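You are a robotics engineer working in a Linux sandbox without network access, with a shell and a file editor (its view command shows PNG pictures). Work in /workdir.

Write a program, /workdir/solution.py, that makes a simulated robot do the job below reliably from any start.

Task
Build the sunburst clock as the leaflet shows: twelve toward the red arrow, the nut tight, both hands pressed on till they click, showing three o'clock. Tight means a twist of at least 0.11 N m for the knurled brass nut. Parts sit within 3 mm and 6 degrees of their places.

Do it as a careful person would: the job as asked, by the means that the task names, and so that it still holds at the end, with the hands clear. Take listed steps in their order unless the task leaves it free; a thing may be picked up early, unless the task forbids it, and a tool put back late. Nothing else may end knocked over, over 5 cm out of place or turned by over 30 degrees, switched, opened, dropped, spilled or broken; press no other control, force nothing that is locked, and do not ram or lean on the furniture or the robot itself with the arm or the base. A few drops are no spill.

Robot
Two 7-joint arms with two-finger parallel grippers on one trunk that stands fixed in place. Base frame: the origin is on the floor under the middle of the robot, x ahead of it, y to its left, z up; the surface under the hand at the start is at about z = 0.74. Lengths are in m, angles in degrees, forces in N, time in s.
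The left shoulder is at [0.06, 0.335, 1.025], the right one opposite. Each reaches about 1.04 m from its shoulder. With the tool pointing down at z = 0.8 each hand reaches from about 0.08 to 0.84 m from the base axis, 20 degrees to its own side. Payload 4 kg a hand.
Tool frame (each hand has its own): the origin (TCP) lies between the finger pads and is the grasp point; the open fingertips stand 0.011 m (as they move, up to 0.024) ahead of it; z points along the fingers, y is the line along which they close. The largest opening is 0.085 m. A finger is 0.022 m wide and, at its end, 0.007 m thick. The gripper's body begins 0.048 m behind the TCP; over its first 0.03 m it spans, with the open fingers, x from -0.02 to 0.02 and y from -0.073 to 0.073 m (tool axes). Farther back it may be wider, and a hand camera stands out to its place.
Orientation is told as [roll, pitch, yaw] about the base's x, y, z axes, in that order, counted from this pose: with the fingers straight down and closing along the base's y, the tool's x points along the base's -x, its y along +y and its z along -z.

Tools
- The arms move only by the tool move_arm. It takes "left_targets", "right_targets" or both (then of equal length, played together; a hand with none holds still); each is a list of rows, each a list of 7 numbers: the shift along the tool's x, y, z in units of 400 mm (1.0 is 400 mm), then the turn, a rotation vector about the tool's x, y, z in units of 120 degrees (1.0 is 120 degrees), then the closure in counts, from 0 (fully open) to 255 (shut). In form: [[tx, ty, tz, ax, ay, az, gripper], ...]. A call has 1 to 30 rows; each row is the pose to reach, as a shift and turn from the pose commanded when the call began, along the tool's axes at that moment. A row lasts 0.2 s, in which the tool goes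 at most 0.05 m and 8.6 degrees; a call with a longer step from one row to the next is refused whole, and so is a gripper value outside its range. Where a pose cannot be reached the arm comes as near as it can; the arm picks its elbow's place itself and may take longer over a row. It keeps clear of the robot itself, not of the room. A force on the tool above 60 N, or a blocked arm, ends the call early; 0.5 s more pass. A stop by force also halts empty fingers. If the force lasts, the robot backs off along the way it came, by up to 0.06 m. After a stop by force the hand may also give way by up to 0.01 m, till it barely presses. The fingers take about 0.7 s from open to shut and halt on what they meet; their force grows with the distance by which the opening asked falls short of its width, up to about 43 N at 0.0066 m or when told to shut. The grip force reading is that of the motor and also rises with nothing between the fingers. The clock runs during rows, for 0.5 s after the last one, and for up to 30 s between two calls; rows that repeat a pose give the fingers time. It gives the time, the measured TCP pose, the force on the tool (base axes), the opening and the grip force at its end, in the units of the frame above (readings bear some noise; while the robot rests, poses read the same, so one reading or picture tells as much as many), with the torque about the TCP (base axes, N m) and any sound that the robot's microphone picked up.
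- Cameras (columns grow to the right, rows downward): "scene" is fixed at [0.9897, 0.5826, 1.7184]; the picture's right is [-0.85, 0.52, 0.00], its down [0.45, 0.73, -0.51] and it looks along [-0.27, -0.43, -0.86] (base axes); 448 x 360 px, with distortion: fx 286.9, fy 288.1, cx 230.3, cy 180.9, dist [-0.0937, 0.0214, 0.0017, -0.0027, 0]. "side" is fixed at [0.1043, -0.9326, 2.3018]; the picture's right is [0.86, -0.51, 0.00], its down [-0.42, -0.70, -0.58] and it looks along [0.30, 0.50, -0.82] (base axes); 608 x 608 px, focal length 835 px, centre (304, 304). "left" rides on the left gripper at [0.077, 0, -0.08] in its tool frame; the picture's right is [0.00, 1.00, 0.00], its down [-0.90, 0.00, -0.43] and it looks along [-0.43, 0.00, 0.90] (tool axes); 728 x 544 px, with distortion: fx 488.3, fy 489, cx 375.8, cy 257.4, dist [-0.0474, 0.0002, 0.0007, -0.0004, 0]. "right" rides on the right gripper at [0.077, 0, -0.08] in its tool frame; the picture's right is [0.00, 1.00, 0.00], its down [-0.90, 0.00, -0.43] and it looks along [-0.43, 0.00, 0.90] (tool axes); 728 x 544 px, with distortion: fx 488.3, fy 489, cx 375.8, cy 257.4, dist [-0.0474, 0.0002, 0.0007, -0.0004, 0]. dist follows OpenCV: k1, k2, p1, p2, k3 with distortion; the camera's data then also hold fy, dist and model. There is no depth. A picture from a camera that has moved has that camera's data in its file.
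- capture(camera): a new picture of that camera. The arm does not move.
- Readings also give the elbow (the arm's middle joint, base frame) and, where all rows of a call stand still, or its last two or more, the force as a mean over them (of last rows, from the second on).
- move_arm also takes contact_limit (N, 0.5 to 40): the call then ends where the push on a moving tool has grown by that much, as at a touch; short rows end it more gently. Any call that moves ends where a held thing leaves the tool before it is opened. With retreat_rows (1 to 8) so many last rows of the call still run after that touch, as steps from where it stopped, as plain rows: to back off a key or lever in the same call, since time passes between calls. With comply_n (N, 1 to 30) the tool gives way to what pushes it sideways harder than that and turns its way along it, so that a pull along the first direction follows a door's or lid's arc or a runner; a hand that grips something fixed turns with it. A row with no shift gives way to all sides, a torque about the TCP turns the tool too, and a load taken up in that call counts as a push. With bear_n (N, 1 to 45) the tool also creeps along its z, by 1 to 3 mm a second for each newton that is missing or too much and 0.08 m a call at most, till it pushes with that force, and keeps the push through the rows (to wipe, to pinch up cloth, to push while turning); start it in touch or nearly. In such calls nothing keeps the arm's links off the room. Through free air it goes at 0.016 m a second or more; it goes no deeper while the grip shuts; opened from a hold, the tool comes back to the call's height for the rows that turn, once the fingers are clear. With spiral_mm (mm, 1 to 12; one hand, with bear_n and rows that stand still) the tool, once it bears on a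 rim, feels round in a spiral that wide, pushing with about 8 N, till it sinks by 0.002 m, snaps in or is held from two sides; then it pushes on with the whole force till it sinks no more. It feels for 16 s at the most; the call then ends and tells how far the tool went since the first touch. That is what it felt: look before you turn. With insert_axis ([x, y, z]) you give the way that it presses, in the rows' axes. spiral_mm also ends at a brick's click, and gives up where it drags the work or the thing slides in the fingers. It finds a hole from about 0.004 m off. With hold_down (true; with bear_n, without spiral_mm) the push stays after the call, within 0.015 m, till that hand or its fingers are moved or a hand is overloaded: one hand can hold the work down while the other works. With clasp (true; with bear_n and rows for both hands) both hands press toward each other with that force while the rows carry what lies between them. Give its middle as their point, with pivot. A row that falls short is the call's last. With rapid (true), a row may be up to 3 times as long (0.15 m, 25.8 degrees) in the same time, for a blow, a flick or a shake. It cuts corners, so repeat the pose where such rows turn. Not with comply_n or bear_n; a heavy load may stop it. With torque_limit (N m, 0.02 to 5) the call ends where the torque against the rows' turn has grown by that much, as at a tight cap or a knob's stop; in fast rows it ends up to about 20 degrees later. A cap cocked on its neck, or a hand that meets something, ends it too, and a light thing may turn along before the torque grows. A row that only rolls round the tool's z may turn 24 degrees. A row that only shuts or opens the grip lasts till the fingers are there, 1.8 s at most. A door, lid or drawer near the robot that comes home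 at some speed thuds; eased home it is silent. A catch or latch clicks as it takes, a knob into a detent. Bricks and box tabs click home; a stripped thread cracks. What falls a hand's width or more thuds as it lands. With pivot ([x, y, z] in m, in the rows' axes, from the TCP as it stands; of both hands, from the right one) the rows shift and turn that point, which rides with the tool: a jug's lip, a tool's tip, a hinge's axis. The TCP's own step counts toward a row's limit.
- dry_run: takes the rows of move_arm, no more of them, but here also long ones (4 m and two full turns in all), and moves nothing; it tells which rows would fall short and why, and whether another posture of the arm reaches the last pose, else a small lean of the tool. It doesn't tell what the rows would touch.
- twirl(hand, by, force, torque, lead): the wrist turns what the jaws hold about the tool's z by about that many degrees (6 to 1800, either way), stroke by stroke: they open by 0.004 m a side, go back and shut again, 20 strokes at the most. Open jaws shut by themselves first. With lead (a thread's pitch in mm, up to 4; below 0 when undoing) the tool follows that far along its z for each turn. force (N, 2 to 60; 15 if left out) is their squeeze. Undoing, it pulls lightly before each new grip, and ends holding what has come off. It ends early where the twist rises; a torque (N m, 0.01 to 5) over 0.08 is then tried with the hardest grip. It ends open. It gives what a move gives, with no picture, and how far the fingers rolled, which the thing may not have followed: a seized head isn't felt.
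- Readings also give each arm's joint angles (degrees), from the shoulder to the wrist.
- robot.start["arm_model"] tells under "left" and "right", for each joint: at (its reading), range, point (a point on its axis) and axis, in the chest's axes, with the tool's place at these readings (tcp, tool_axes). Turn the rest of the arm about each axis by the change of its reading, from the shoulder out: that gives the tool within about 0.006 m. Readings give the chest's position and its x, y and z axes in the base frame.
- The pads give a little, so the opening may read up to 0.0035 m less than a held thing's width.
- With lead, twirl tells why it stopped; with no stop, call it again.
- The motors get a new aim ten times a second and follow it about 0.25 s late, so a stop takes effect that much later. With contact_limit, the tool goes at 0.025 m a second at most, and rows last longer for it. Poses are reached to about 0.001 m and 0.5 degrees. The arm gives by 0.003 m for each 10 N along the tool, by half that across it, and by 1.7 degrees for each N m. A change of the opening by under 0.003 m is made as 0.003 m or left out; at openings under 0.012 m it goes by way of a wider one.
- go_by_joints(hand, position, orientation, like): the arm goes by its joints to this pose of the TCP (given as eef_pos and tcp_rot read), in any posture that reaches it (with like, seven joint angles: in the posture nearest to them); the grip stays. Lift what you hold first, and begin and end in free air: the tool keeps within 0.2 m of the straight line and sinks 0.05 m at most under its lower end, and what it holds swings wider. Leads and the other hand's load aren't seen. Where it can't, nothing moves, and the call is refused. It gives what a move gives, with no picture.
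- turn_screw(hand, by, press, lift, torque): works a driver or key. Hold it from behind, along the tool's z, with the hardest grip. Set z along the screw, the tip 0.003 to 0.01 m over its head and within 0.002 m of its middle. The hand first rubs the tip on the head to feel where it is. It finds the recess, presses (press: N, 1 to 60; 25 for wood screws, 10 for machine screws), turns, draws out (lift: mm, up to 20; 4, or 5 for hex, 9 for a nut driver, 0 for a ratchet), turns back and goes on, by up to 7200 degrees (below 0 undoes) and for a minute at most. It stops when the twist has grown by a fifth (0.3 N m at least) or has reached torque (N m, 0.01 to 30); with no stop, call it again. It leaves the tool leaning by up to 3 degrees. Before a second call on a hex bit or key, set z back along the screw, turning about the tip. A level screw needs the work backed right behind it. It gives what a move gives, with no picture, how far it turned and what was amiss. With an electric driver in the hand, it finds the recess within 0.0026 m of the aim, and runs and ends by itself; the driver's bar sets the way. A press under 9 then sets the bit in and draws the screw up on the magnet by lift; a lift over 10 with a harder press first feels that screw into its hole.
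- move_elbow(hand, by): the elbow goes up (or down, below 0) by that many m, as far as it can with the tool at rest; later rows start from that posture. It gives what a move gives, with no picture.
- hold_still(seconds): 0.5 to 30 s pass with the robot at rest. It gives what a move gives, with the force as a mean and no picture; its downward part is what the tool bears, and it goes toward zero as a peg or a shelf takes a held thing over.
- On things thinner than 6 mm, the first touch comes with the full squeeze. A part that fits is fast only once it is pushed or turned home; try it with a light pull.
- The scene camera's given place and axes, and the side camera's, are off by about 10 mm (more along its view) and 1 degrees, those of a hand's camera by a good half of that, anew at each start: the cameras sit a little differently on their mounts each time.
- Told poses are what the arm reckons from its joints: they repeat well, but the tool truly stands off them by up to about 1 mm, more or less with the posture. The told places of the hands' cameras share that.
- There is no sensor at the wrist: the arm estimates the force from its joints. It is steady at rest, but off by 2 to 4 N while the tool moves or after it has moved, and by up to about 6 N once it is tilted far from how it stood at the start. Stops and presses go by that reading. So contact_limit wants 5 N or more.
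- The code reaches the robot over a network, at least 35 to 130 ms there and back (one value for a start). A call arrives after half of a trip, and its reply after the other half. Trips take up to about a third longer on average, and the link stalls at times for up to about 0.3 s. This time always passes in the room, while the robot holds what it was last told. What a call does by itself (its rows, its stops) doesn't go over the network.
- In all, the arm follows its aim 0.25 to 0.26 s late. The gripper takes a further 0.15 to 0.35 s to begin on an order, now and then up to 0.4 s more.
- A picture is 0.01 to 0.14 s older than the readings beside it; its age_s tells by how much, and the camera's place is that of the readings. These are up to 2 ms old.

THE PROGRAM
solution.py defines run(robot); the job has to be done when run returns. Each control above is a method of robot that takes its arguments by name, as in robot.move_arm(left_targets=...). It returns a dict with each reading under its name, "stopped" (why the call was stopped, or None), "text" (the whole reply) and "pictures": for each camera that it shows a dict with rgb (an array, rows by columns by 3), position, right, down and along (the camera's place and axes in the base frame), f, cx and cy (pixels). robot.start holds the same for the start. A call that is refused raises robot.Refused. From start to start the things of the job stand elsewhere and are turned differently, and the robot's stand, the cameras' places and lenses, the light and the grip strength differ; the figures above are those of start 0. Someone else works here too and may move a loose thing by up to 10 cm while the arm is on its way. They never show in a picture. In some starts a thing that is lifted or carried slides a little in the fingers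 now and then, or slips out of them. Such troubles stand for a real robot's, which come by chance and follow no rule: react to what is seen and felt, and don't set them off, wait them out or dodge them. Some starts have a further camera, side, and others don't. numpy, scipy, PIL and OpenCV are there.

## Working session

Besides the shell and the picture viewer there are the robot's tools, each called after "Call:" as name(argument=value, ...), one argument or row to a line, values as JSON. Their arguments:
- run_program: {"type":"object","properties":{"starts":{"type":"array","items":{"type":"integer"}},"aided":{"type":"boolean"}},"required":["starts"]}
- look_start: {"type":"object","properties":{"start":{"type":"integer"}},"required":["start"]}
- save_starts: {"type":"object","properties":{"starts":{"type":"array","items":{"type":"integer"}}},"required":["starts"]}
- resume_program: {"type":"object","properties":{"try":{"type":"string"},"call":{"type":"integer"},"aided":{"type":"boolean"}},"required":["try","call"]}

Start 0 reads:
time_s: 0.0
left_eef_pos: [0.5227, 0.1488, 0.9971]
left_tcp_rot: [0.0, 0.0, 0.0]
left_contact_force: [0.0, 0.0, 0.0]
left_moment: [0.0, 0.0, 0.0]
left_opening: 0.0852
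left_grasp_force: 0.1
left_joint angles: [0.1, 32.3, -36.2, 78.1, 19.0, 75.7, 143.3]
left_elbow: [0.2819, 0.336, 1.382]
right_eef_pos: [0.4888, -0.2377, 1.0121]
right_tcp_rot: [0.0, -0.1, -0.1]
right_contact_force: [0.0, 0.0, 0.0]
right_moment: [0.0, 0.0, 0.0]
right_opening: 0.0852
right_grasp_force: 0.1
right_joint angles: [-25.6, 31.3, -60.8, 87.6, 27.7, 77.4, 142.2]
right_elbow: [0.2489, -0.4298, 1.387]
chest position: [0.0, 0.0001, 1.0247]
chest axes: [[1.0, -0.0004, 0.0], [0.0004, 1.0, 0.0], [0.0, 0.0, 1.0]]
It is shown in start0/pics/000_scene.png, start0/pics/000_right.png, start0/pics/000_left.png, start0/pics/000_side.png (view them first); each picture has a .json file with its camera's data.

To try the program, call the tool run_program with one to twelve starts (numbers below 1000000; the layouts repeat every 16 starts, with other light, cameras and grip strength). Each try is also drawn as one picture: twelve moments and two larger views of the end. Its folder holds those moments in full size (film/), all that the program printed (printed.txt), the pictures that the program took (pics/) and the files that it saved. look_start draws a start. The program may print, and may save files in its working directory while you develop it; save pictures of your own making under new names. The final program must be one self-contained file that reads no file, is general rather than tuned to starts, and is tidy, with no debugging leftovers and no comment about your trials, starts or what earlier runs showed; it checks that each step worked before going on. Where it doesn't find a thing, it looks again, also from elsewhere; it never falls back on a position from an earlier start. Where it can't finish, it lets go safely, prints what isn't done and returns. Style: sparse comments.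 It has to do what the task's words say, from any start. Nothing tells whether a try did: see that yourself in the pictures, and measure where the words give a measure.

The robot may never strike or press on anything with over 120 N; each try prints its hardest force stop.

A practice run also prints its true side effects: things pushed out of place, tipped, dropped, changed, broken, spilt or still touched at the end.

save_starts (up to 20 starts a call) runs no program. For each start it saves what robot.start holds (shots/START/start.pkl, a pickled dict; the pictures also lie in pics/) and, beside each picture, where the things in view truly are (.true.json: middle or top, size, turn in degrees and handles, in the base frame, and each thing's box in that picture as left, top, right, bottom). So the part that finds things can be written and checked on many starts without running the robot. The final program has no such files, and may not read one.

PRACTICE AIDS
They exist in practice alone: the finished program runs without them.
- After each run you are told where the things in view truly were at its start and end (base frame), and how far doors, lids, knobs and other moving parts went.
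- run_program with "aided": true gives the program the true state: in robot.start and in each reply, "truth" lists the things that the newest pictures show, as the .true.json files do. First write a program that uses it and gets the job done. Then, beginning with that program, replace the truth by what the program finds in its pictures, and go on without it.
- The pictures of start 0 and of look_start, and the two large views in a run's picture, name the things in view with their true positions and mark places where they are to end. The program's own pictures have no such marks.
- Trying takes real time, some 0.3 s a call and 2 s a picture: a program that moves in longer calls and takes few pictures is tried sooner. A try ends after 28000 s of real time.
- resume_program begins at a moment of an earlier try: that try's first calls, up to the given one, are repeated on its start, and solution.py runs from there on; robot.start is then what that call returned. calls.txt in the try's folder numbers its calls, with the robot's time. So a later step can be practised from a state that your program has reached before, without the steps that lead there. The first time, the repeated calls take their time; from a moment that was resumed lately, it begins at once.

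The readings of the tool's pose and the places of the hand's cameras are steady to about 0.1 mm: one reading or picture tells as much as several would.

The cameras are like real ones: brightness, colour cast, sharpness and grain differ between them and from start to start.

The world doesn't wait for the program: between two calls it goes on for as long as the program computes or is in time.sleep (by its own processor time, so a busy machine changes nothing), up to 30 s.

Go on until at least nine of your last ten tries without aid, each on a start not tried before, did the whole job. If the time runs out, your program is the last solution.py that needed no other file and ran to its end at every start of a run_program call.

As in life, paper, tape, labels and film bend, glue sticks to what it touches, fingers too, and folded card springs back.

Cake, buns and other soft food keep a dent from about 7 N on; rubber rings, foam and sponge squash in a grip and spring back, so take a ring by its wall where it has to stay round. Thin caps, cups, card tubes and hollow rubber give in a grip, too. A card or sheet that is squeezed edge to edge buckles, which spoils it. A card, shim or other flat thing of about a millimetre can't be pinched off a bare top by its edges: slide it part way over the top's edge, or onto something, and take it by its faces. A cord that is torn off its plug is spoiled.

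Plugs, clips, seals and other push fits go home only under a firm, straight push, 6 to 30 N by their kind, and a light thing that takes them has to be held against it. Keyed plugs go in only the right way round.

```bash
cd /workdir; ls -laR . | head -100; nproc; free -g; python3 -c "import cv2, scipy, numpy; print(cv2.__version__, scipy.__version__, numpy.__version__)"
```

```text
.:
total 16
drwxr-xr-x  4 agent agent 4096 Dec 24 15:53 .
drwxr-xr-x 22 root  root  4096 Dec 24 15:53 ..
drwxr-xr-x  2 agent agent 4096 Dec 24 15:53 pics
drwxr-xr-x  3 agent agent 4096 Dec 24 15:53 start0

./pics:
total 8
drwxr-xr-x 2 agent agent 4096 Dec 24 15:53 .
drwxr-xr-x 4 agent agent 4096 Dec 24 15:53 ..

./start0:
total 12
drwxr-xr-x 3 agent agent 4096 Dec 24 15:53 .
drwxr-xr-x 4 agent agent 4096 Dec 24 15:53 ..
drwxr-xr-x 2 agent agent 4096 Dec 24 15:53 pics

./start0/pics:
total 1832
drwxr-xr-x 2 agent agent   4096 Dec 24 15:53 .
drwxr-xr-x 3 agent agent   4096 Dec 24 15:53 ..
-rw-r--r-- 1 agent agent    274 Jan  1  1970 000_left.json
-rw-r--r-- 1 agent agent 522202 Jan  1  1970 000_left.png
-rw-r--r-- 1 agent agent    274 Jan  1  1970 000_right.json
-rw-r--r-- 1 agent agent 561910 Jan  1  1970 000_right.png
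-rw-r--r-- 1 agent agent    276 Jan  1  1970 000_scene.json
-rw-r--r-- 1 agent agent 260878 Jan  1  1970 000_scene.png
-rw-r--r-- 1 agent agent    199 Jan  1  1970 000_side.json
-rw-r--r-- 1 agent agent 498517 Jan  1  1970 000_side.png
2
               total        used        free      shared  buff/cache   available
Mem:               3           0           3           0           0           3
Swap:              0           0           0
4.12.0 1.16.1 2.3.5
```

View /workdir/start0/pics/000_scene.png

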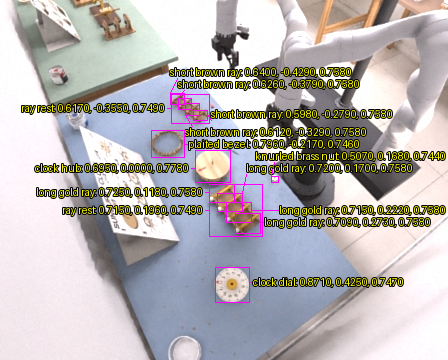

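View /workdir/start0/pics/000_right.png

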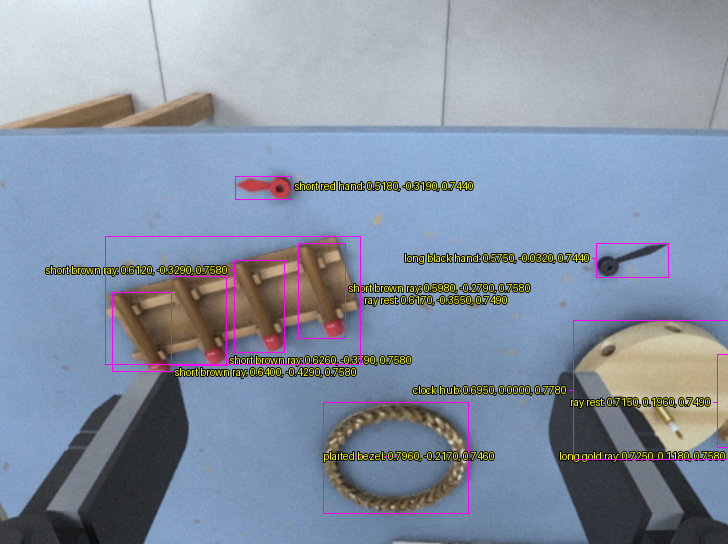

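View /workdir/start0/pics/000_left.png

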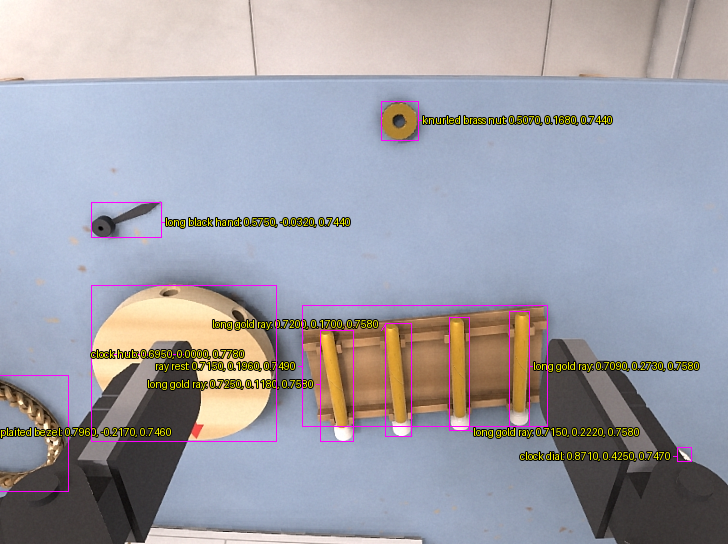

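View /workdir/start0/pics/000_side.png

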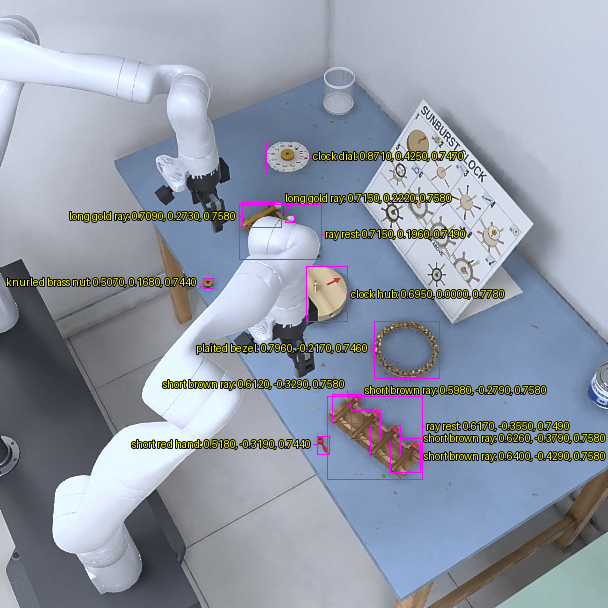

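Call:
save_starts(
  starts=[0,1,2,3,4,5,6,7,8,9,10,11,12,13,14,15],
)

```text
shots/0: start.pkl, pics/000_scene.true.json, pics/000_right.true.json, pics/000_left.true.json, pics/000_side.true.json
shots/1: start.pkl, pics/000_scene.true.json, pics/000_right.true.json, pics/000_left.true.json, pics/000_side.true.json
shots/2: start.pkl, pics/000_scene.true.json, pics/000_right.true.json, pics/000_left.true.json, pics/000_side.true.json
shots/3: start.pkl, pics/000_scene.true.json, pics/000_right.true.json, pics/000_left.true.json, pics/000_side.true.json
shots/4: start.pkl, pics/000_scene.true.json, pics/000_right.true.json, pics/000_left.true.json, pics/000_side.true.json
shots/5: start.pkl, pics/000_scene.true.json, pics/000_right.true.json, pics/000_left.true.json, pics/000_side.true.json
shots/6: start.pkl, pics/000_scene.true.json, pics/000_right.true.json, pics/000_left.true.json, pics/000_side.true.json
shots/7: start.pkl, pics/000_scene.true.json, pics/000_right.true.json, pics/000_left.true.json, pics/000_side.true.json
shots/8: start.pkl, pics/000_scene.true.json, pics/000_right.true.json, pics/000_left.true.json, pics/000_side.true.json
shots/9: start.pkl, pics/000_scene.true.json, pics/000_right.true.json, pics/000_left.true.json, pics/000_side.true.json
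shots/10: start.pkl, pics/000_scene.true.json, pics/000_right.true.json, pics/000_left.true.json, pics/000_side.true.json
shots/11: start.pkl, pics/000_scene.true.json, pics/000_right.true.json, pics/000_left.true.json, pics/000_side.true.json
shots/12: start.pkl, pics/000_scene.true.json, pics/000_right.true.json, pics/000_left.true.json, pics/000_side.true.json
shots/13: start.pkl, pics/000_scene.true.json, pics/000_right.true.json, pics/000_left.true.json, pics/000_side.true.json
shots/14: start.pkl, pics/000_scene.true.json, pics/000_right.true.json, pics/000_left.true.json, pics/000_side.true.json
shots/15: start.pkl, pics/000_scene.true.json, pics/000_right.true.json, pics/000_left.true.json, pics/000_side.true.json
```

```bash
cd /workdir; cat start0/pics/*.json; ls -R shots | head -40
```

```text
{"position": [0.4452, 0.1495, 1.0772], "right": [0.0003, 1.0, 0.0007], "down": [0.9022, -0.0006, 0.4313], "along": [0.4313, 0.0004, -0.9022], "f": 488.3, "cx": 375.8, "cy": 257.4, "fy": 489.0, "dist": [-0.0474, 0.0002, 0.0007, -0.0004, 0], "model": "radial", "age_s": 0.018}{"position": [0.4104, -0.2375, 1.0922], "right": [0.0015, 1.0, 0.001], "down": [0.9017, -0.0018, 0.4324], "along": [0.4324, 0.0002, -0.9017], "f": 488.3, "cx": 375.8, "cy": 257.4, "fy": 489.0, "dist": [-0.0474, 0.0002, 0.0007, -0.0004, 0], "model": "radial", "age_s": 0.036}{"position": [0.9897, 0.5826, 1.7184], "right": [-0.8516, 0.5243, 0.0], "down": [0.4514, 0.7332, -0.5086], "along": [-0.2667, -0.4331, -0.861], "f": 286.9, "cx": 230.3, "cy": 180.9, "fy": 288.1, "dist": [-0.0937, 0.0214, 0.0017, -0.0027, 0], "model": "radial", "age_s": 0.033}{"position": [0.1043, -0.9326, 2.3018], "right": [0.8597, -0.5109, 0.0], "down": [-0.4167, -0.7012, -0.5785], "along": [0.2955, 0.4973, -0.8157], "f": 835.2, "cx":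 304.0, "cy": 304.0, "age_s": 0.043}shots:
0
1
10
11
12
13
14
15
2
3
4
5
6
7
8
9

shots/0:
pics
start.pkl

shots/0/pics:
000_left.json
000_left.png
000_left.true.json
000_right.json
000_right.png
000_right.true.json
000_scene.json
000_scene.png
000_scene.true.json
000_side.json
000_side.png
000_side.true.json

shots/1:
pics
start.pkl
```

```bash
cd /workdir; cat shots/0/pics/000_side.true.json; echo; python3 -c "
import pickle
s=pickle.load(open('shots/0/start.pkl','rb'))
for k,v in s.items():
    if k=='pictures':
        for c,p in v.items(): print(c,{a:(b if a!='rgb' else b.shape) for a,b in p.items()})
    else: print(k,repr(v))
"
```

```text
{"time_s": 0.0, "things": [{"name": "long gold ray", "centre": [0.709, 0.273, 0.758], "size": [0.016, 0.016, 0.113], "yaw": -84.0, "tilt": 90, "foot_top_z": [0.749, 0.766], "box": [242, 202, 281, 227]}, {"name": "long gold ray", "centre": [0.715, 0.222, 0.758], "size": [0.016, 0.016, 0.113], "yaw": -84.0, "tilt": 90, "foot_top_z": [0.749, 0.766], "box": [285, 215, 294, 222]}, {"name": "long gold ray", "centre": [0.72, 0.17, 0.758], "size": [0.016, 0.016, 0.113], "yaw": -84.0, "tilt": 90, "foot_top_z": [0.749, 0.766]}, {"name": "long gold ray", "centre": [0.725, 0.118, 0.758], "size": [0.016, 0.016, 0.113], "yaw": -84.0, "tilt": 90, "foot_top_z": [0.749, 0.766]}, {"name": "short brown ray", "centre": [0.598, -0.279, 0.758], "size": [0.016, 0.016, 0.081], "yaw": -74.0, "tilt": 90, "foot_top_z": [0.749, 0.766], "box": [332, 394, 361, 423]}, {"name": "short brown ray", "centre": [0.612, -0.329, 0.758], "size": [0.016, 0.016, 0.081], "yaw": -74.0, "tilt": 90, "foot_top_z": [0.749, 0.766], "box": [351, 410, 380, 439]}, {"name": "short brown ray", "centre": [0.626, -0.379, 0.758], "size": [0.016, 0.016, 0.081], "yaw": -74.0, "tilt":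 90, "foot_top_z": [0.749, 0.766], "box": [370, 425, 400, 455]}, {"name": "short brown ray", "centre": [0.64, -0.429, 0.758], "size": [0.016, 0.016, 0.081], "yaw": -74.0, "tilt": 90, "foot_top_z": [0.749, 0.766], "box": [390, 441, 420, 472]}, {"name": "clock dial", "centre": [0.871, 0.425, 0.747], "size": [0.112, 0.112, 0.013], "yaw": -131.0, "tilt": 0, "foot_top_z": [0.74, 0.753], "box": [266, 141, 309, 173]}, {"name": "plaited bezel", "centre": [0.796, -0.217, 0.746], "size": [0.139, 0.139, 0.012], "yaw": -55.0, "tilt": 0, "foot_top_z": [0.74, 0.752], "box": [374, 321, 439, 378]}, {"name": "knurled brass nut", "centre": [0.507, 0.168, 0.744], "size": [0.024, 0.024, 0.008], "yaw": 114.0, "tilt": 0, "foot_top_z": [0.74, 0.748], "box": [203, 278, 213, 288]}, {"name": "short red hand", "centre": [0.518, -0.319, 0.744], "size": [0.042, 0.014, 0.008], "yaw": -92.0, "tilt": 0, "foot_top_z": [0.74, 0.748], "box": [317, 436, 329, 454]}, {"name": "long black hand", "centre": [0.575, -0.032, 0.744], "size": [0.014, 0.058, 0.008], "yaw": 21.0, "tilt": 0, "foot_top_z": [0.74, 0.748]}, {"name": "ray rest", "centre": [0.617, -0.355, 0.749], "size": [0.2, 0.066, 0.018], "yaw": -74.0, "tilt": 0, "foot_top_z": [0.74, 0.758], "box": [327, 396, 422, 479]}, {"name": "ray rest", "centre": [0.715, 0.196, 0.749], "size": [0.2, 0.098, 0.018], "yaw": -84.0, "tilt": 0, "foot_top_z": [0.74, 0.758], "box": [239, 204, 321, 259]}, {"name": "clock hub", "centre": [0.695, 0.0, 0.778], "size": [0.14, 0.14, 0.076], "yaw": -90.0, "tilt": 0, "foot_top_z": [0.74, 0.816], "box": [306, 266, 347, 321]}]}
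stopped None
text 'time_s: 0.0\nleft_eef_pos: [0.5227, 0.1488, 0.9971]\nleft_tcp_rot: [0.0, 0.0, 0.0]\nleft_contact_force: [0.0, 0.0, 0.0]\nleft_moment: [0.0, 0.0, 0.0]\nleft_opening: 0.0852\nleft_grasp_force: 0.1\nleft_joint angles: [0.1, 32.3, -36.2, 78.1, 19.0, 75.7, 143.3]\nleft_elbow: [0.2819, 0.336, 1.382]\nright_eef_pos: [0.4888, -0.2377, 1.0121]\nright_tcp_rot: [0.0, -0.1, -0.1]\nright_contact_force: [0.0, 0.0, 0.0]\nright_moment: [0.0, 0.0, 0.0]\nright_opening: 0.0852\nright_grasp_force: 0.1\nright_joint angles: [-25.6, 31.3, -60.8, 87.6, 27.7, 77.4, 142.2]\nright_elbow: [0.2489, -0.4298, 1.387]\nchest position: [0.0, 0.0001, 1.0247]\nchest axes: [[1.0, -0.0004, 0.0], [0.0004, 1.0, 0.0], [0.0, 0.0, 1.0]]'
time_s 0.0
left_eef_pos [0.5227, 0.1488, 0.9971]
left_tcp_rot [0.0, 0.0, 0.0]
left_contact_force [0.0, 0.0, 0.0]
left_moment [0.0, 0.0, 0.0]
left_opening 0.0852
left_grasp_force 0.1
left_joint angles [0.1, 32.3, -36.2, 78.1, 19.0, 75.7, 143.3]
left_elbow [0.2819, 0.336, 1.382]
right_eef_pos [0.4888, -0.2377, 1.0121]
right_tcp_rot [0.0, -0.1, -0.1]
right_contact_force [0.0, 0.0, 0.0]
right_moment [0.0, 0.0, 0.0]
right_opening 0.0852
right_grasp_force 0.1
right_joint angles [-25.6, 31.3, -60.8, 87.6, 27.7, 77.4, 142.2]
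right_elbow [0.2489, -0.4298, 1.387]
chest position [0.0, 0.0001, 1.0247]
chest axes [[1.0, -0.0004, 0.0], [0.0004, 1.0, 0.0], [0.0, 0.0, 1.0]]
scene {'position': array([0.9897, 0.5826, 1.7184]), 'right': array([-0.8516,  0.5243,  0.    ]), 'down': array([ 0.4514,  0.7332, -0.5086]), 'along': array([-0.2667, -0.4331, -0.861 ]), 'f': 286.9, 'cx': 230.3, 'cy': 180.9, 'fy': 288.1, 'dist': array([-0.0937,  0.0214,  0.0017, -0.0027,  0.    ]), 'model': 'radial', 'age_s': 0.033, 'rgb': (360, 448, 3)}
right {'position': array([ 0.4104, -0.2375,  1.0922]), 'right': array([0.0015, 1.    , 0.001 ]), 'down': array([ 0.9017, -0.0018,  0.4324]), 'along': array([ 4.324e-01,  2.000e-04, -9.017e-01]), 'f': 488.3, 'cx': 375.8, 'cy': 257.4, 'fy': 489.0, 'dist': array([-0.0474,  0.0002,  0.0007, -0.0004,  0.    ]), 'model': 'radial', 'age_s': 0.036, 'rgb': (544, 728, 3)}
left {'position': array([0.4452, 0.1495, 1.0772]), 'right': array([3.e-04, 1.e+00, 7.e-04]), 'down': array([ 9.022e-01, -6.000e-04,  4.313e-01]), 'along': array([ 4.313e-01,  4.000e-04, -9.022e-01]), 'f': 488.3, 'cx': 375.8, 'cy': 257.4, 'fy': 489.0, 'dist': array([-0.0474,  0.0002,  0.0007, -0.0004,  0.    ]), 'model': 'radial', 'age_s': 0.018, 'rgb': (544, 728, 3)}
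side {'position': array([ 0.1043, -0.9326,  2.3018]), 'right': array([ 0.8597, -0.5109,  0.    ]), 'down': array([-0.4167, -0.7012, -0.5785]), 'along': array([ 0.2955,  0.4973, -0.8157]), 'f': 835.2, 'cx': 304.0, 'cy': 304.0, 'age_s': 0.043, 'rgb': (608, 608, 3)}
arm_model {'left': {'at': [0.06, 32.33, -36.21, 78.06, 19.03, 75.66, 143.34], 'range': [[-175.0, 175.0], [-126.0, 126.0], [-175.0, 175.0], [2.0, 145.0], [-175.0, 175.0], [-117.0, 117.0], [-175.0, 175.0]], 'point': [[0.06, 0.33, -0.1284], [0.06, 0.3354, 0.0], [0.1725, 0.3416, 0.1778], [0.2818, 0.3364, 0.3576], [0.4406, 0.2106, 0.308], [0.5228, 0.1492, 0.2818], [0.5228, 0.149, 0.1143]], 'axis': [[0.0, 0.0, -1.0], [0.001, 1.0, 0.0], [0.5348, -0.0006, 0.845], [0.5, 0.8064, -0.3159], [0.7771, -0.5787, -0.2474], [0.5973, 0.802, 0.0], [0.0001, -0.0001, -1.0]], 'slides': [False, False, False, False, False, False, False], 'tcp': [0.5228, 0.149, -0.0277], 'tool_axes': [[-1.0, 0.0002, -0.0001], [0.0002, 1.0, -0.0001], [0.0001, -0.0001, -1.0]]}, 'right': {'at': [-25.64, 31.28, -60.83, 87.62, 27.72, 77.38, 142.2], 'range': [[-175.0, 175.0], [-126.0, 126.0], [-175.0, 175.0], [2.0, 145.0], [-175.0, 175.0], [-117.0, 117.0], [-175.0, 175.0]], 'point': [[0.06, -0.33, -0.1284], [0.0577, -0.3348, 0.0], [0.1534, -0.3879, 0.1798], [0.249, -0.4303, 0.3625], [0.407, -0.301, 0.32], [0.4886, -0.2376, 0.297], [0.4887, -0.2374, 0.1296]], 'axis': [[0.0, 0.0, 1.0], [0.4327, 0.9015, 0.0], [-0.4682, 0.2247, -0.8546], [-0.4618, 0.7623, 0.4534], [-0.7722, -0.5971, 0.2174], [-0.6118, 0.791, -0.0006], [-0.0012, -0.0002, 1.0]], 'slides': [False, False, False, False, False, False, False], 'tcp': [0.4889, -0.2374, -0.0125], 'tool_axes': [[-1.0, 0.0015, -0.0012], [0.0015, 1.0, 0.0002], [0.0012, 0.0002, -1.0]]}}
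```

```bash
cd /workdir; mkdir -p v; python3 -c "
import pickle,cv2,numpy as np
for s in [0,1,2,3]:
    d=pickle.load(open(f'shots/{s}/start.pkl','rb'))
ims=[]
for s in range(16):
    d=pickle.load(open(f'shots/{s}/start.pkl','rb'))
    print(s,list(d['pictures']),d['pictures']['scene']['rgb'].shape,d['pictures']['left']['rgb'].shape,d['left_eef_pos'],d['right_eef_pos'],d['left_tcp_rot'],d['right_tcp_rot'])
    ims.append(cv2.resize(d['pictures']['side']['rgb'][:,:,::-1],(480,480)))
cv2.imwrite('v/sides.png',np.vstack([np.hstack(ims[i*4:i*4+4]) for i in range(4)]))
"
```

```text
0 ['scene', 'right', 'left', 'side'] (360, 448, 3) (544, 728, 3) [0.5227, 0.1488, 0.9971] [0.4888, -0.2377, 1.0121] [0.0, 0.0, 0.0] [0.0, -0.1, -0.1]
1 ['scene', 'right', 'left', 'side'] (360, 448, 3) (544, 728, 3) [0.4279, 0.168, 1.0666] [0.4169, -0.1937, 1.0997] [0.0, 0.0, 0.0] [0.0, 0.0, 0.0]
2 ['scene', 'right', 'left', 'side'] (360, 448, 3) (544, 728, 3) [0.4831, 0.2485, 1.0683] [0.4148, -0.1978, 1.0912] [0.0, 0.0, -0.1] [0.0, -0.1, 0.0]
3 ['scene', 'right', 'left', 'side'] (360, 448, 3) (544, 728, 3) [0.4376, 0.1408, 1.0916] [0.4196, -0.1888, 1.1032] [-0.1, 0.0, -0.1] [0.0, -0.1, -0.1]
4 ['scene', 'right', 'left', 'side'] (360, 448, 3) (544, 728, 3) [0.4627, 0.2851, 1.084] [0.5155, -0.1717, 0.9993] [0.0, 0.0, 0.0] [0.0, 0.0, -0.1]
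5 ['scene', 'right', 'left', 'side'] (360, 448, 3) (544, 728, 3) [0.4376, 0.1428, 1.047] [0.5097, -0.1876, 1.0371] [0.0, -0.2, -0.1] [0.0, 0.0, 0.0]
6 ['scene', 'right', 'left', 'side'] (360, 448, 3) (544, 728, 3) [0.4461, 0.1114, 1.0913] [0.4677, -0.2771, 1.0933] [0.0, 0.0, 0.0] [0.1, -0.1, -0.1]
7 ['scene', 'right', 'left', 'side'] (360, 448, 3) (544, 728, 3) [0.4267, 0.1725, 1.0986] [0.4716, -0.2711, 1.0911] [0.0, 0.0, 0.0] [0.0, -0.1, -0.1]
8 ['scene', 'right', 'left', 'side'] (360, 448, 3) (544, 728, 3) [0.5195, 0.1572, 1.0292] [0.4783, -0.2583, 1.0451] [0.0, 0.0, -0.1] [0.1, -0.1, -0.1]
9 ['scene', 'right', 'left', 'side'] (360, 448, 3) (544, 728, 3) [0.4909, 0.2336, 1.0498] [0.4852, -0.2452, 1.0028] [0.0, 0.1, 0.0] [0.0, 0.0, -0.1]
10 ['scene', 'right', 'left', 'side'] (360, 448, 3) (544, 728, 3) [0.4262, 0.1725, 1.0698] [0.4825, -0.2502, 1.0778] [0.0, 0.1, 0.0] [0.0, 0.0, -0.1]
11 ['scene', 'right', 'left', 'side'] (360, 448, 3) (544, 728, 3) [0.4459, 0.3108, 1.0611] [0.4503, -0.093, 1.0905] [0.0, 0.0, 0.0] [0.0, 0.0, -0.1]
12 ['scene', 'right', 'left', 'side'] (360, 448, 3) (544, 728, 3) [0.5025, 0.2062, 1.0207] [0.4261, -0.173, 1.0935] [0.0, -0.1, 0.0] [0.0, 0.0, 0.0]
13 ['scene', 'right', 'left', 'side'] (360, 448, 3) (544, 728, 3) [0.4385, 0.1383, 1.0888] [0.4753, -0.2631, 1.0215] [0.0, 0.0, -0.1] [0.0, 0.0, -0.1]
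14 ['scene', 'right', 'left', 'side'] (360, 448, 3) (544, 728, 3) [0.433, 0.1549, 1.1037] [0.476, -0.3469, 1.0333] [0.0, 0.0, 0.0] [0.0, -0.1, -0.1]
15 ['scene', 'right', 'left', 'side'] (360, 448, 3) (544, 728, 3) [0.5016, 0.2096, 1.0565] [0.4208, -0.187, 1.0783] [-0.1, -0.1, 0.0] [0.0, 0.0, 0.0]
```

View /workdir/v/sides.png

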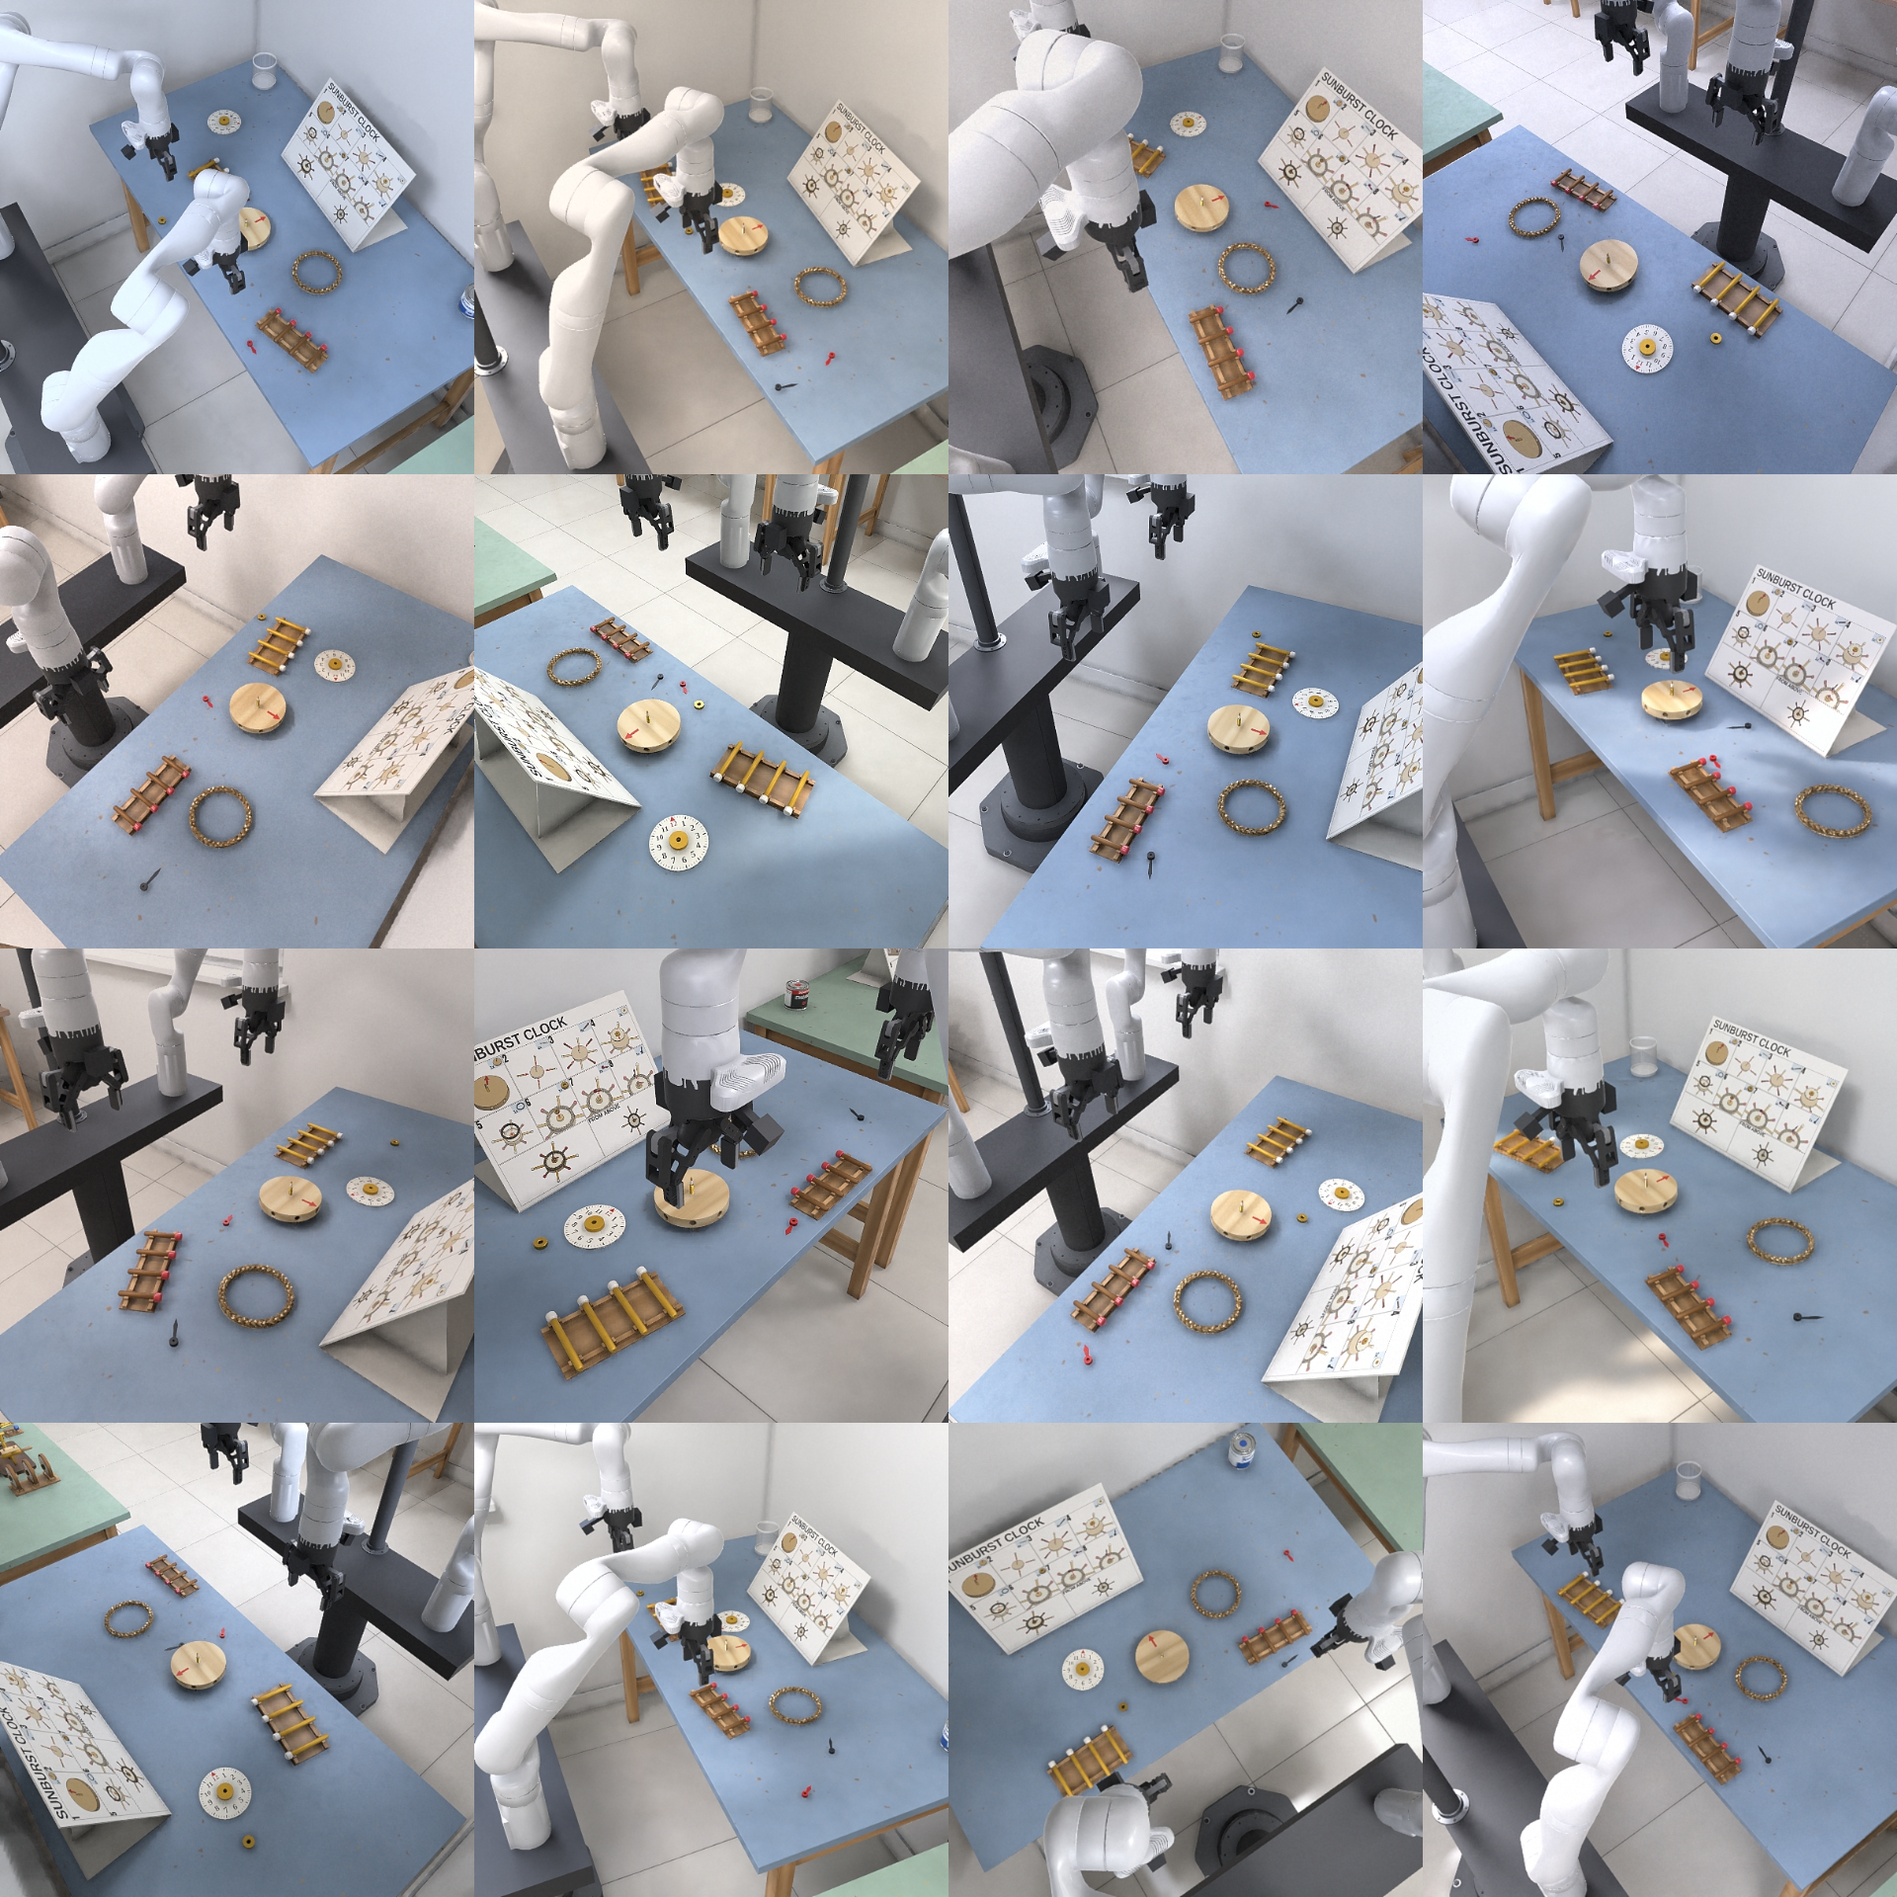

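```bash
cd /workdir; python3 -c "
import json,glob
for s in range(16):
    th={}
    for f in sorted(glob.glob(f'shots/{s}/pics/*.true.json')):
        for t in json.load(open(f))['things']:
            th[(t['name'],tuple(t['centre']))]=t
    print('---',s)
    for k in sorted(th):
        t=th[k]
        if 'ray' in k[0] and 'rest' not in k[0]:
            continue
        print('  ',t['name'],t['centre'],t['size'],t['yaw'], end=';')
    print()
    print('   rays', [(k[0][:4],k[1][:2],th[k]['yaw']) for k in sorted(th) if 'ray' in k[0] and 'rest' not in k[0]][::4], len([k for k in th if 'ray' in k[0] and 'rest' not in k[0]]))
"
```

```text
--- 0
   clock dial [0.871, 0.425, 0.747] [0.112, 0.112, 0.013] -131.0;   clock hub [0.695, 0.0, 0.778] [0.14, 0.14, 0.076] -90.0;   knurled brass nut [0.507, 0.168, 0.744] [0.024, 0.024, 0.008] 114.0;   long black hand [0.575, -0.032, 0.744] [0.014, 0.058, 0.008] 21.0;   plaited bezel [0.796, -0.217, 0.746] [0.139, 0.139, 0.012] -55.0;   ray rest [0.617, -0.355, 0.749] [0.2, 0.066, 0.018] -74.0;   ray rest [0.715, 0.196, 0.749] [0.2, 0.098, 0.018] -84.0;   short red hand [0.518, -0.319, 0.744] [0.042, 0.014, 0.008] -92.0;
   rays [('long', (0.709, 0.273), -84.0), ('shor', (0.598, -0.279), -74.0)] 8
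--- 1
   clock dial [0.763, 0.253, 0.747] [0.112, 0.112, 0.013] 110.0;   clock hub [0.695, 0.05, 0.778] [0.14, 0.14, 0.076] -90.0;   knurled brass nut [0.581, 0.164, 0.744] [0.024, 0.024, 0.008] 158.0;   long black hand [0.531, -0.415, 0.744] [0.014, 0.058, 0.008] -106.0;   plaited bezel [0.785, -0.202, 0.746] [0.139, 0.139, 0.012] 49.0;   ray rest [0.568, -0.22, 0.749] [0.2, 0.066, 0.018] -96.0;   ray rest [0.6, 0.396, 0.749] [0.2, 0.098, 0.018] -104.0;   short red hand [0.663, -0.404, 0.744] [0.042, 0.014, 0.008] -152.0;
   rays [('long', (0.584, 0.32), -104.0), ('shor', (0.563, -0.298), -96.0)] 8
--- 2
   clock dial [0.822, 0.373, 0.747] [0.112, 0.112, 0.013] -78.0;   clock hub [0.695, 0.05, 0.778] [0.14, 0.14, 0.076] -90.0;   knurled brass nut [0.64, 0.491, 0.744] [0.024, 0.024, 0.008] -169.0;   long black hand [0.76, -0.282, 0.744] [0.014, 0.058, 0.008] 106.0;   plaited bezel [0.716, -0.146, 0.746] [0.139, 0.139, 0.012] 20.0;   ray rest [0.556, -0.292, 0.749] [0.2, 0.066, 0.018] -95.0;   ray rest [0.606, 0.337, 0.749] [0.2, 0.098, 0.018] -57.0;   short red hand [0.878, -0.013, 0.744] [0.042, 0.014, 0.008] -45.0;
   rays [('long', (0.565, 0.403), -57.0), ('shor', (0.552, -0.37), -95.0)] 8
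--- 3
   clock dial [0.785, 0.206, 0.747] [0.112, 0.112, 0.013] -74.0;   clock hub [0.695, 0.0, 0.778] [0.14, 0.14, 0.076] -90.0;   knurled brass nut [0.669, 0.306, 0.744] [0.024, 0.024, 0.008] -82.0;   long black hand [0.719, -0.155, 0.744] [0.014, 0.058, 0.008] -36.0;   plaited bezel [0.707, -0.281, 0.746] [0.139, 0.139, 0.012] -178.0;   ray rest [0.552, -0.255, 0.749] [0.2, 0.066, 0.018] -83.0;   ray rest [0.554, 0.28, 0.749] [0.2, 0.098, 0.018] -92.0;   short red hand [0.867, -0.346, 0.744] [0.042, 0.014, 0.008] -64.0;
   rays [('long', (0.554, 0.202), -92.0), ('shor', (0.545, -0.177), -83.0)] 8
--- 4
   clock dial [0.77, 0.407, 0.747] [0.112, 0.112, 0.013] -146.0;   clock hub [0.695, 0.15, 0.778] [0.14, 0.14, 0.076] -90.0;   knurled brass nut [0.501, 0.431, 0.744] [0.024, 0.024, 0.008] 129.0;   long black hand [0.767, -0.309, 0.744] [0.014, 0.058, 0.008] -1.0;   plaited bezel [0.795, -0.12, 0.746] [0.139, 0.139, 0.012] 36.0;   ray rest [0.607, 0.371, 0.749] [0.2, 0.098, 0.018] -83.0;   ray rest [0.638, -0.174, 0.749] [0.2, 0.066, 0.018] -90.0;   short red hand [0.576, 0.097, 0.744] [0.042, 0.014, 0.008] -15.0;
   rays [('long', (0.601, 0.449), -83.0), ('shor', (0.639, -0.096), -90.0)] 8
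--- 5
   clock dial [0.879, 0.293, 0.747] [0.112, 0.112, 0.013] 153.0;   clock hub [0.745, 0.05, 0.778] [0.14, 0.14, 0.076] -90.0;   knurled brass nut [0.61, 0.069, 0.744] [0.024, 0.024, 0.008] -97.0;   long black hand [0.631, -0.064, 0.744] [0.014, 0.058, 0.008] -69.0;   plaited bezel [0.745, -0.258, 0.746] [0.139, 0.139, 0.012] 105.0;   ray rest [0.592, -0.261, 0.749] [0.2, 0.066, 0.018] -90.0;   ray rest [0.66, 0.313, 0.749] [0.2, 0.098, 0.018] -75.0;   short red hand [0.594, 0.0, 0.744] [0.042, 0.014, 0.008] 62.0;
   rays [('long', (0.642, 0.389), -75.0), ('shor', (0.595, -0.339), -90.0)] 8
--- 6
   clock dial [0.827, 0.138, 0.747] [0.112, 0.112, 0.013] 123.0;   clock hub [0.695, -0.05, 0.778] [0.14, 0.14, 0.076] -90.0;   knurled brass nut [0.597, 0.349, 0.744] [0.024, 0.024, 0.008] -53.0;   long black hand [0.671, -0.442, 0.744] [0.014, 0.058, 0.008] -156.0;   plaited bezel [0.796, -0.231, 0.746] [0.139, 0.139, 0.012] -173.0;   ray rest [0.58, -0.361, 0.749] [0.2, 0.066, 0.018] -89.0;   ray rest [0.667, 0.207, 0.749] [0.2, 0.098, 0.018] -92.0;   short red hand [0.567, -0.186, 0.744] [0.042, 0.014, 0.008] 157.0;
   rays [('long', (0.666, 0.129), -92.0), ('shor', (0.581, -0.283), -89.0)] 8
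--- 7
   clock dial [0.815, 0.267, 0.747] [0.112, 0.112, 0.013] 46.0;   clock hub [0.695, 0.05, 0.778] [0.14, 0.14, 0.076] -90.0;   knurled brass nut [0.748, 0.478, 0.744] [0.024, 0.024, 0.008] 168.0;   long black hand [0.781, -0.094, 0.744] [0.014, 0.058, 0.008] 63.0;   plaited bezel [0.76, -0.41, 0.746] [0.139, 0.139, 0.012] -132.0;   ray rest [0.589, -0.25, 0.749] [0.2, 0.066, 0.018] -92.0;   ray rest [0.592, 0.315, 0.749] [0.2, 0.098, 0.018] -99.0;   short red hand [0.662, -0.173, 0.744] [0.042, 0.014, 0.008] -99.0;
   rays [('long', (0.582, 0.238), -99.0), ('shor', (0.588, -0.328), -92.0)] 8
--- 8
   clock dial [0.82, 0.216, 0.747] [0.112, 0.112, 0.013] 146.0;   clock hub [0.695, 0.05, 0.778] [0.14, 0.14, 0.076] -90.0;   knurled brass nut [0.785, 0.46, 0.744] [0.024, 0.024, 0.008] 77.0;   long black hand [0.714, -0.348, 0.744] [0.014, 0.058, 0.008] 39.0;   plaited bezel [0.781, -0.202, 0.746] [0.139, 0.139, 0.012] -41.0;   ray rest [0.58, -0.273, 0.749] [0.2, 0.066, 0.018] -60.0;   ray rest [0.601, 0.302, 0.749] [0.2, 0.098, 0.018] -92.0;   short red hand [0.612, -0.071, 0.744] [0.042, 0.014, 0.008] 104.0;
   rays [('long', (0.602, 0.224), -92.0), ('shor', (0.544, -0.204), -60.0)] 8
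--- 9
   clock dial [0.793, 0.206, 0.747] [0.112, 0.112, 0.013] -171.0;   clock hub [0.695, 0.05, 0.778] [0.14, 0.14, 0.076] -90.0;   knurled brass nut [0.829, 0.298, 0.744] [0.024, 0.024, 0.008] 89.0;   long black hand [0.629, -0.432, 0.744] [0.014, 0.058, 0.008] -118.0;   plaited bezel [0.773, -0.174, 0.746] [0.139, 0.139, 0.012] -61.0;   ray rest [0.53, -0.179, 0.749] [0.2, 0.066, 0.018] -90.0;   ray rest [0.607, 0.317, 0.749] [0.2, 0.098, 0.018] -103.0;   short red hand [0.524, -0.031, 0.744] [0.042, 0.014, 0.008] 102.0;
   rays [('long', (0.591, 0.241), -103.0), ('shor', (0.532, -0.257), -90.0)] 8
--- 10
   clock dial [0.867, 0.168, 0.747] [0.112, 0.112, 0.013] 164.0;   clock hub [0.695, -0.05, 0.778] [0.14, 0.14, 0.076] -90.0;   knurled brass nut [0.816, 0.04, 0.744] [0.024, 0.024, 0.008] 41.0;   long black hand [0.585, -0.189, 0.744] [0.014, 0.058, 0.008] 34.0;   plaited bezel [0.743, -0.273, 0.746] [0.139, 0.139, 0.012] 9.0;   ray rest [0.565, -0.353, 0.749] [0.2, 0.066, 0.018] -91.0;   ray rest [0.644, 0.268, 0.749] [0.2, 0.098, 0.018] -97.0;   short red hand [0.613, -0.492, 0.744] [0.042, 0.014, 0.008] 145.0;
   rays [('long', (0.637, 0.19), -97.0), ('shor', (0.566, -0.431), -91.0)] 8
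--- 11
   clock dial [0.874, 0.335, 0.747] [0.112, 0.112, 0.013] -147.0;   knurled brass nut [0.583, 0.265, 0.744] [0.024, 0.024, 0.008] -58.0;   long black hand [0.758, -0.32, 0.744] [0.014, 0.058, 0.008] -126.0;   plaited bezel [0.874, -0.142, 0.746] [0.139, 0.139, 0.012] 70.0;   ray rest [0.601, -0.158, 0.749] [0.2, 0.066, 0.018] -98.0;   ray rest [0.643, 0.491, 0.749] [0.2, 0.098, 0.018] -74.0;   short red hand [0.686, 0.011, 0.744] [0.042, 0.014, 0.008] -106.0;
   rays [('long', (0.623, 0.567), -74.0), ('shor', (0.593, -0.236), -98.0)] 8
--- 12
   clock dial [0.837, 0.348, 0.747] [0.112, 0.112, 0.013] 176.0;   clock hub [0.695, 0.05, 0.778] [0.14, 0.14, 0.076] -90.0;   knurled brass nut [0.861, 0.456, 0.744] [0.024, 0.024, 0.008] -154.0;   long black hand [0.705, -0.056, 0.744] [0.014, 0.058, 0.008] -111.0;   plaited bezel [0.749, -0.224, 0.746] [0.139, 0.139, 0.012] -72.0;   ray rest [0.553, -0.3, 0.749] [0.2, 0.066, 0.018] -87.0;   ray rest [0.615, 0.307, 0.749] [0.2, 0.098, 0.018] -101.0;   short red hand [0.569, -0.016, 0.744] [0.042, 0.014, 0.008] -132.0;
   rays [('long', (0.603, 0.23), -101.0), ('shor', (0.551, -0.222), -87.0)] 8
--- 13
   clock dial [0.789, 0.214, 0.747] [0.112, 0.112, 0.013] 122.0;   clock hub [0.695, 0.05, 0.778] [0.14, 0.14, 0.076] -90.0;   knurled brass nut [0.575, 0.469, 0.744] [0.024, 0.024, 0.008] 101.0;   long black hand [0.8, -0.359, 0.744] [0.014, 0.058, 0.008] -26.0;   plaited bezel [0.788, -0.199, 0.746] [0.139, 0.139, 0.012] -150.0;   ray rest [0.59, -0.14, 0.749] [0.2, 0.066, 0.018] -80.0;   ray rest [0.623, 0.291, 0.749] [0.2, 0.098, 0.018] -87.0;   short red hand [0.673, -0.463, 0.744] [0.042, 0.014, 0.008] 35.0;
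   rays [('long', (0.621, 0.37), -87.0), ('shor', (0.579, -0.062), -80.0)] 8
--- 14
   clock dial [0.787, 0.145, 0.747] [0.112, 0.112, 0.013] -120.0;   knurled brass nut [0.642, 0.106, 0.744] [0.024, 0.024, 0.008] 166.0;   long black hand [0.505, -0.338, 0.744] [0.014, 0.058, 0.008] -176.0;   plaited bezel [0.771, -0.273, 0.746] [0.139, 0.139, 0.012] 16.0;   ray rest [0.565, 0.251, 0.749] [0.2, 0.098, 0.018] -88.0;   ray rest [0.578, -0.339, 0.749] [0.2, 0.066, 0.018] -94.0;   short red hand [0.753, -0.513, 0.744] [0.042, 0.014, 0.008] -177.0;
   rays [('long', (0.565, 0.329), -88.0), ('shor', (0.576, -0.417), -94.0)] 8
--- 15
   clock dial [0.762, 0.244, 0.747] [0.112, 0.112, 0.013] 10.0;   clock hub [0.695, 0.0, 0.778] [0.14, 0.14, 0.076] -90.0;   knurled brass nut [0.591, -0.024, 0.744] [0.024, 0.024, 0.008] 91.0;   long black hand [0.636, -0.35, 0.744] [0.014, 0.058, 0.008] -10.0;   plaited bezel [0.783, -0.178, 0.746] [0.139, 0.139, 0.012] 60.0;   ray rest [0.53, -0.251, 0.749] [0.2, 0.066, 0.018] -90.0;   ray rest [0.567, 0.327, 0.749] [0.2, 0.098, 0.018] -80.0;   short red hand [0.567, -0.098, 0.744] [0.042, 0.014, 0.008] 122.0;
   rays [('long', (0.556, 0.405), -80.0), ('shor', (0.532, -0.329), -90.0)] 8
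```

Call:
look_start(
  start=9,
)

```text
time_s: 0.0
left_eef_pos: [0.4909, 0.2336, 1.0498]
left_tcp_rot: [0.0, 0.1, 0.0]
left_contact_force: [0.0, 0.0, 0.0]
left_moment: [0.0, 0.0, 0.0]
left_opening: 0.0851
left_grasp_force: 0.1
left_joint angles: [-2.5, 20.2, -21.6, 82.6, 7.5, 78.7, 160.6]
left_elbow: [0.2029, 0.342, 1.4211]
right_eef_pos: [0.4852, -0.2452, 1.0028]
right_tcp_rot: [0.0, 0.0, -0.1]
right_contact_force: [0.0, 0.0, 0.0]
right_moment: [0.0, 0.0, 0.0]
right_opening: 0.0851
right_grasp_force: 0.1
right_joint angles: [-29.8, 34.6, -68.0, 89.7, 32.6, 77.9, 138.3]
right_elbow: [0.2591, -0.4551, 1.374]
chest position: [0.0, -0.0001, 1.0249]
chest axes: [[1.0, -0.0004, 0.0], [0.0004, 1.0, 0.0], [0.0, 0.0, 1.0]]
pictures: runs/002_start9/pics/000_scene.png, runs/002_start9/pics/000_right.png, runs/002_start9/pics/000_left.png, runs/002_start9/pics/000_side.png
```

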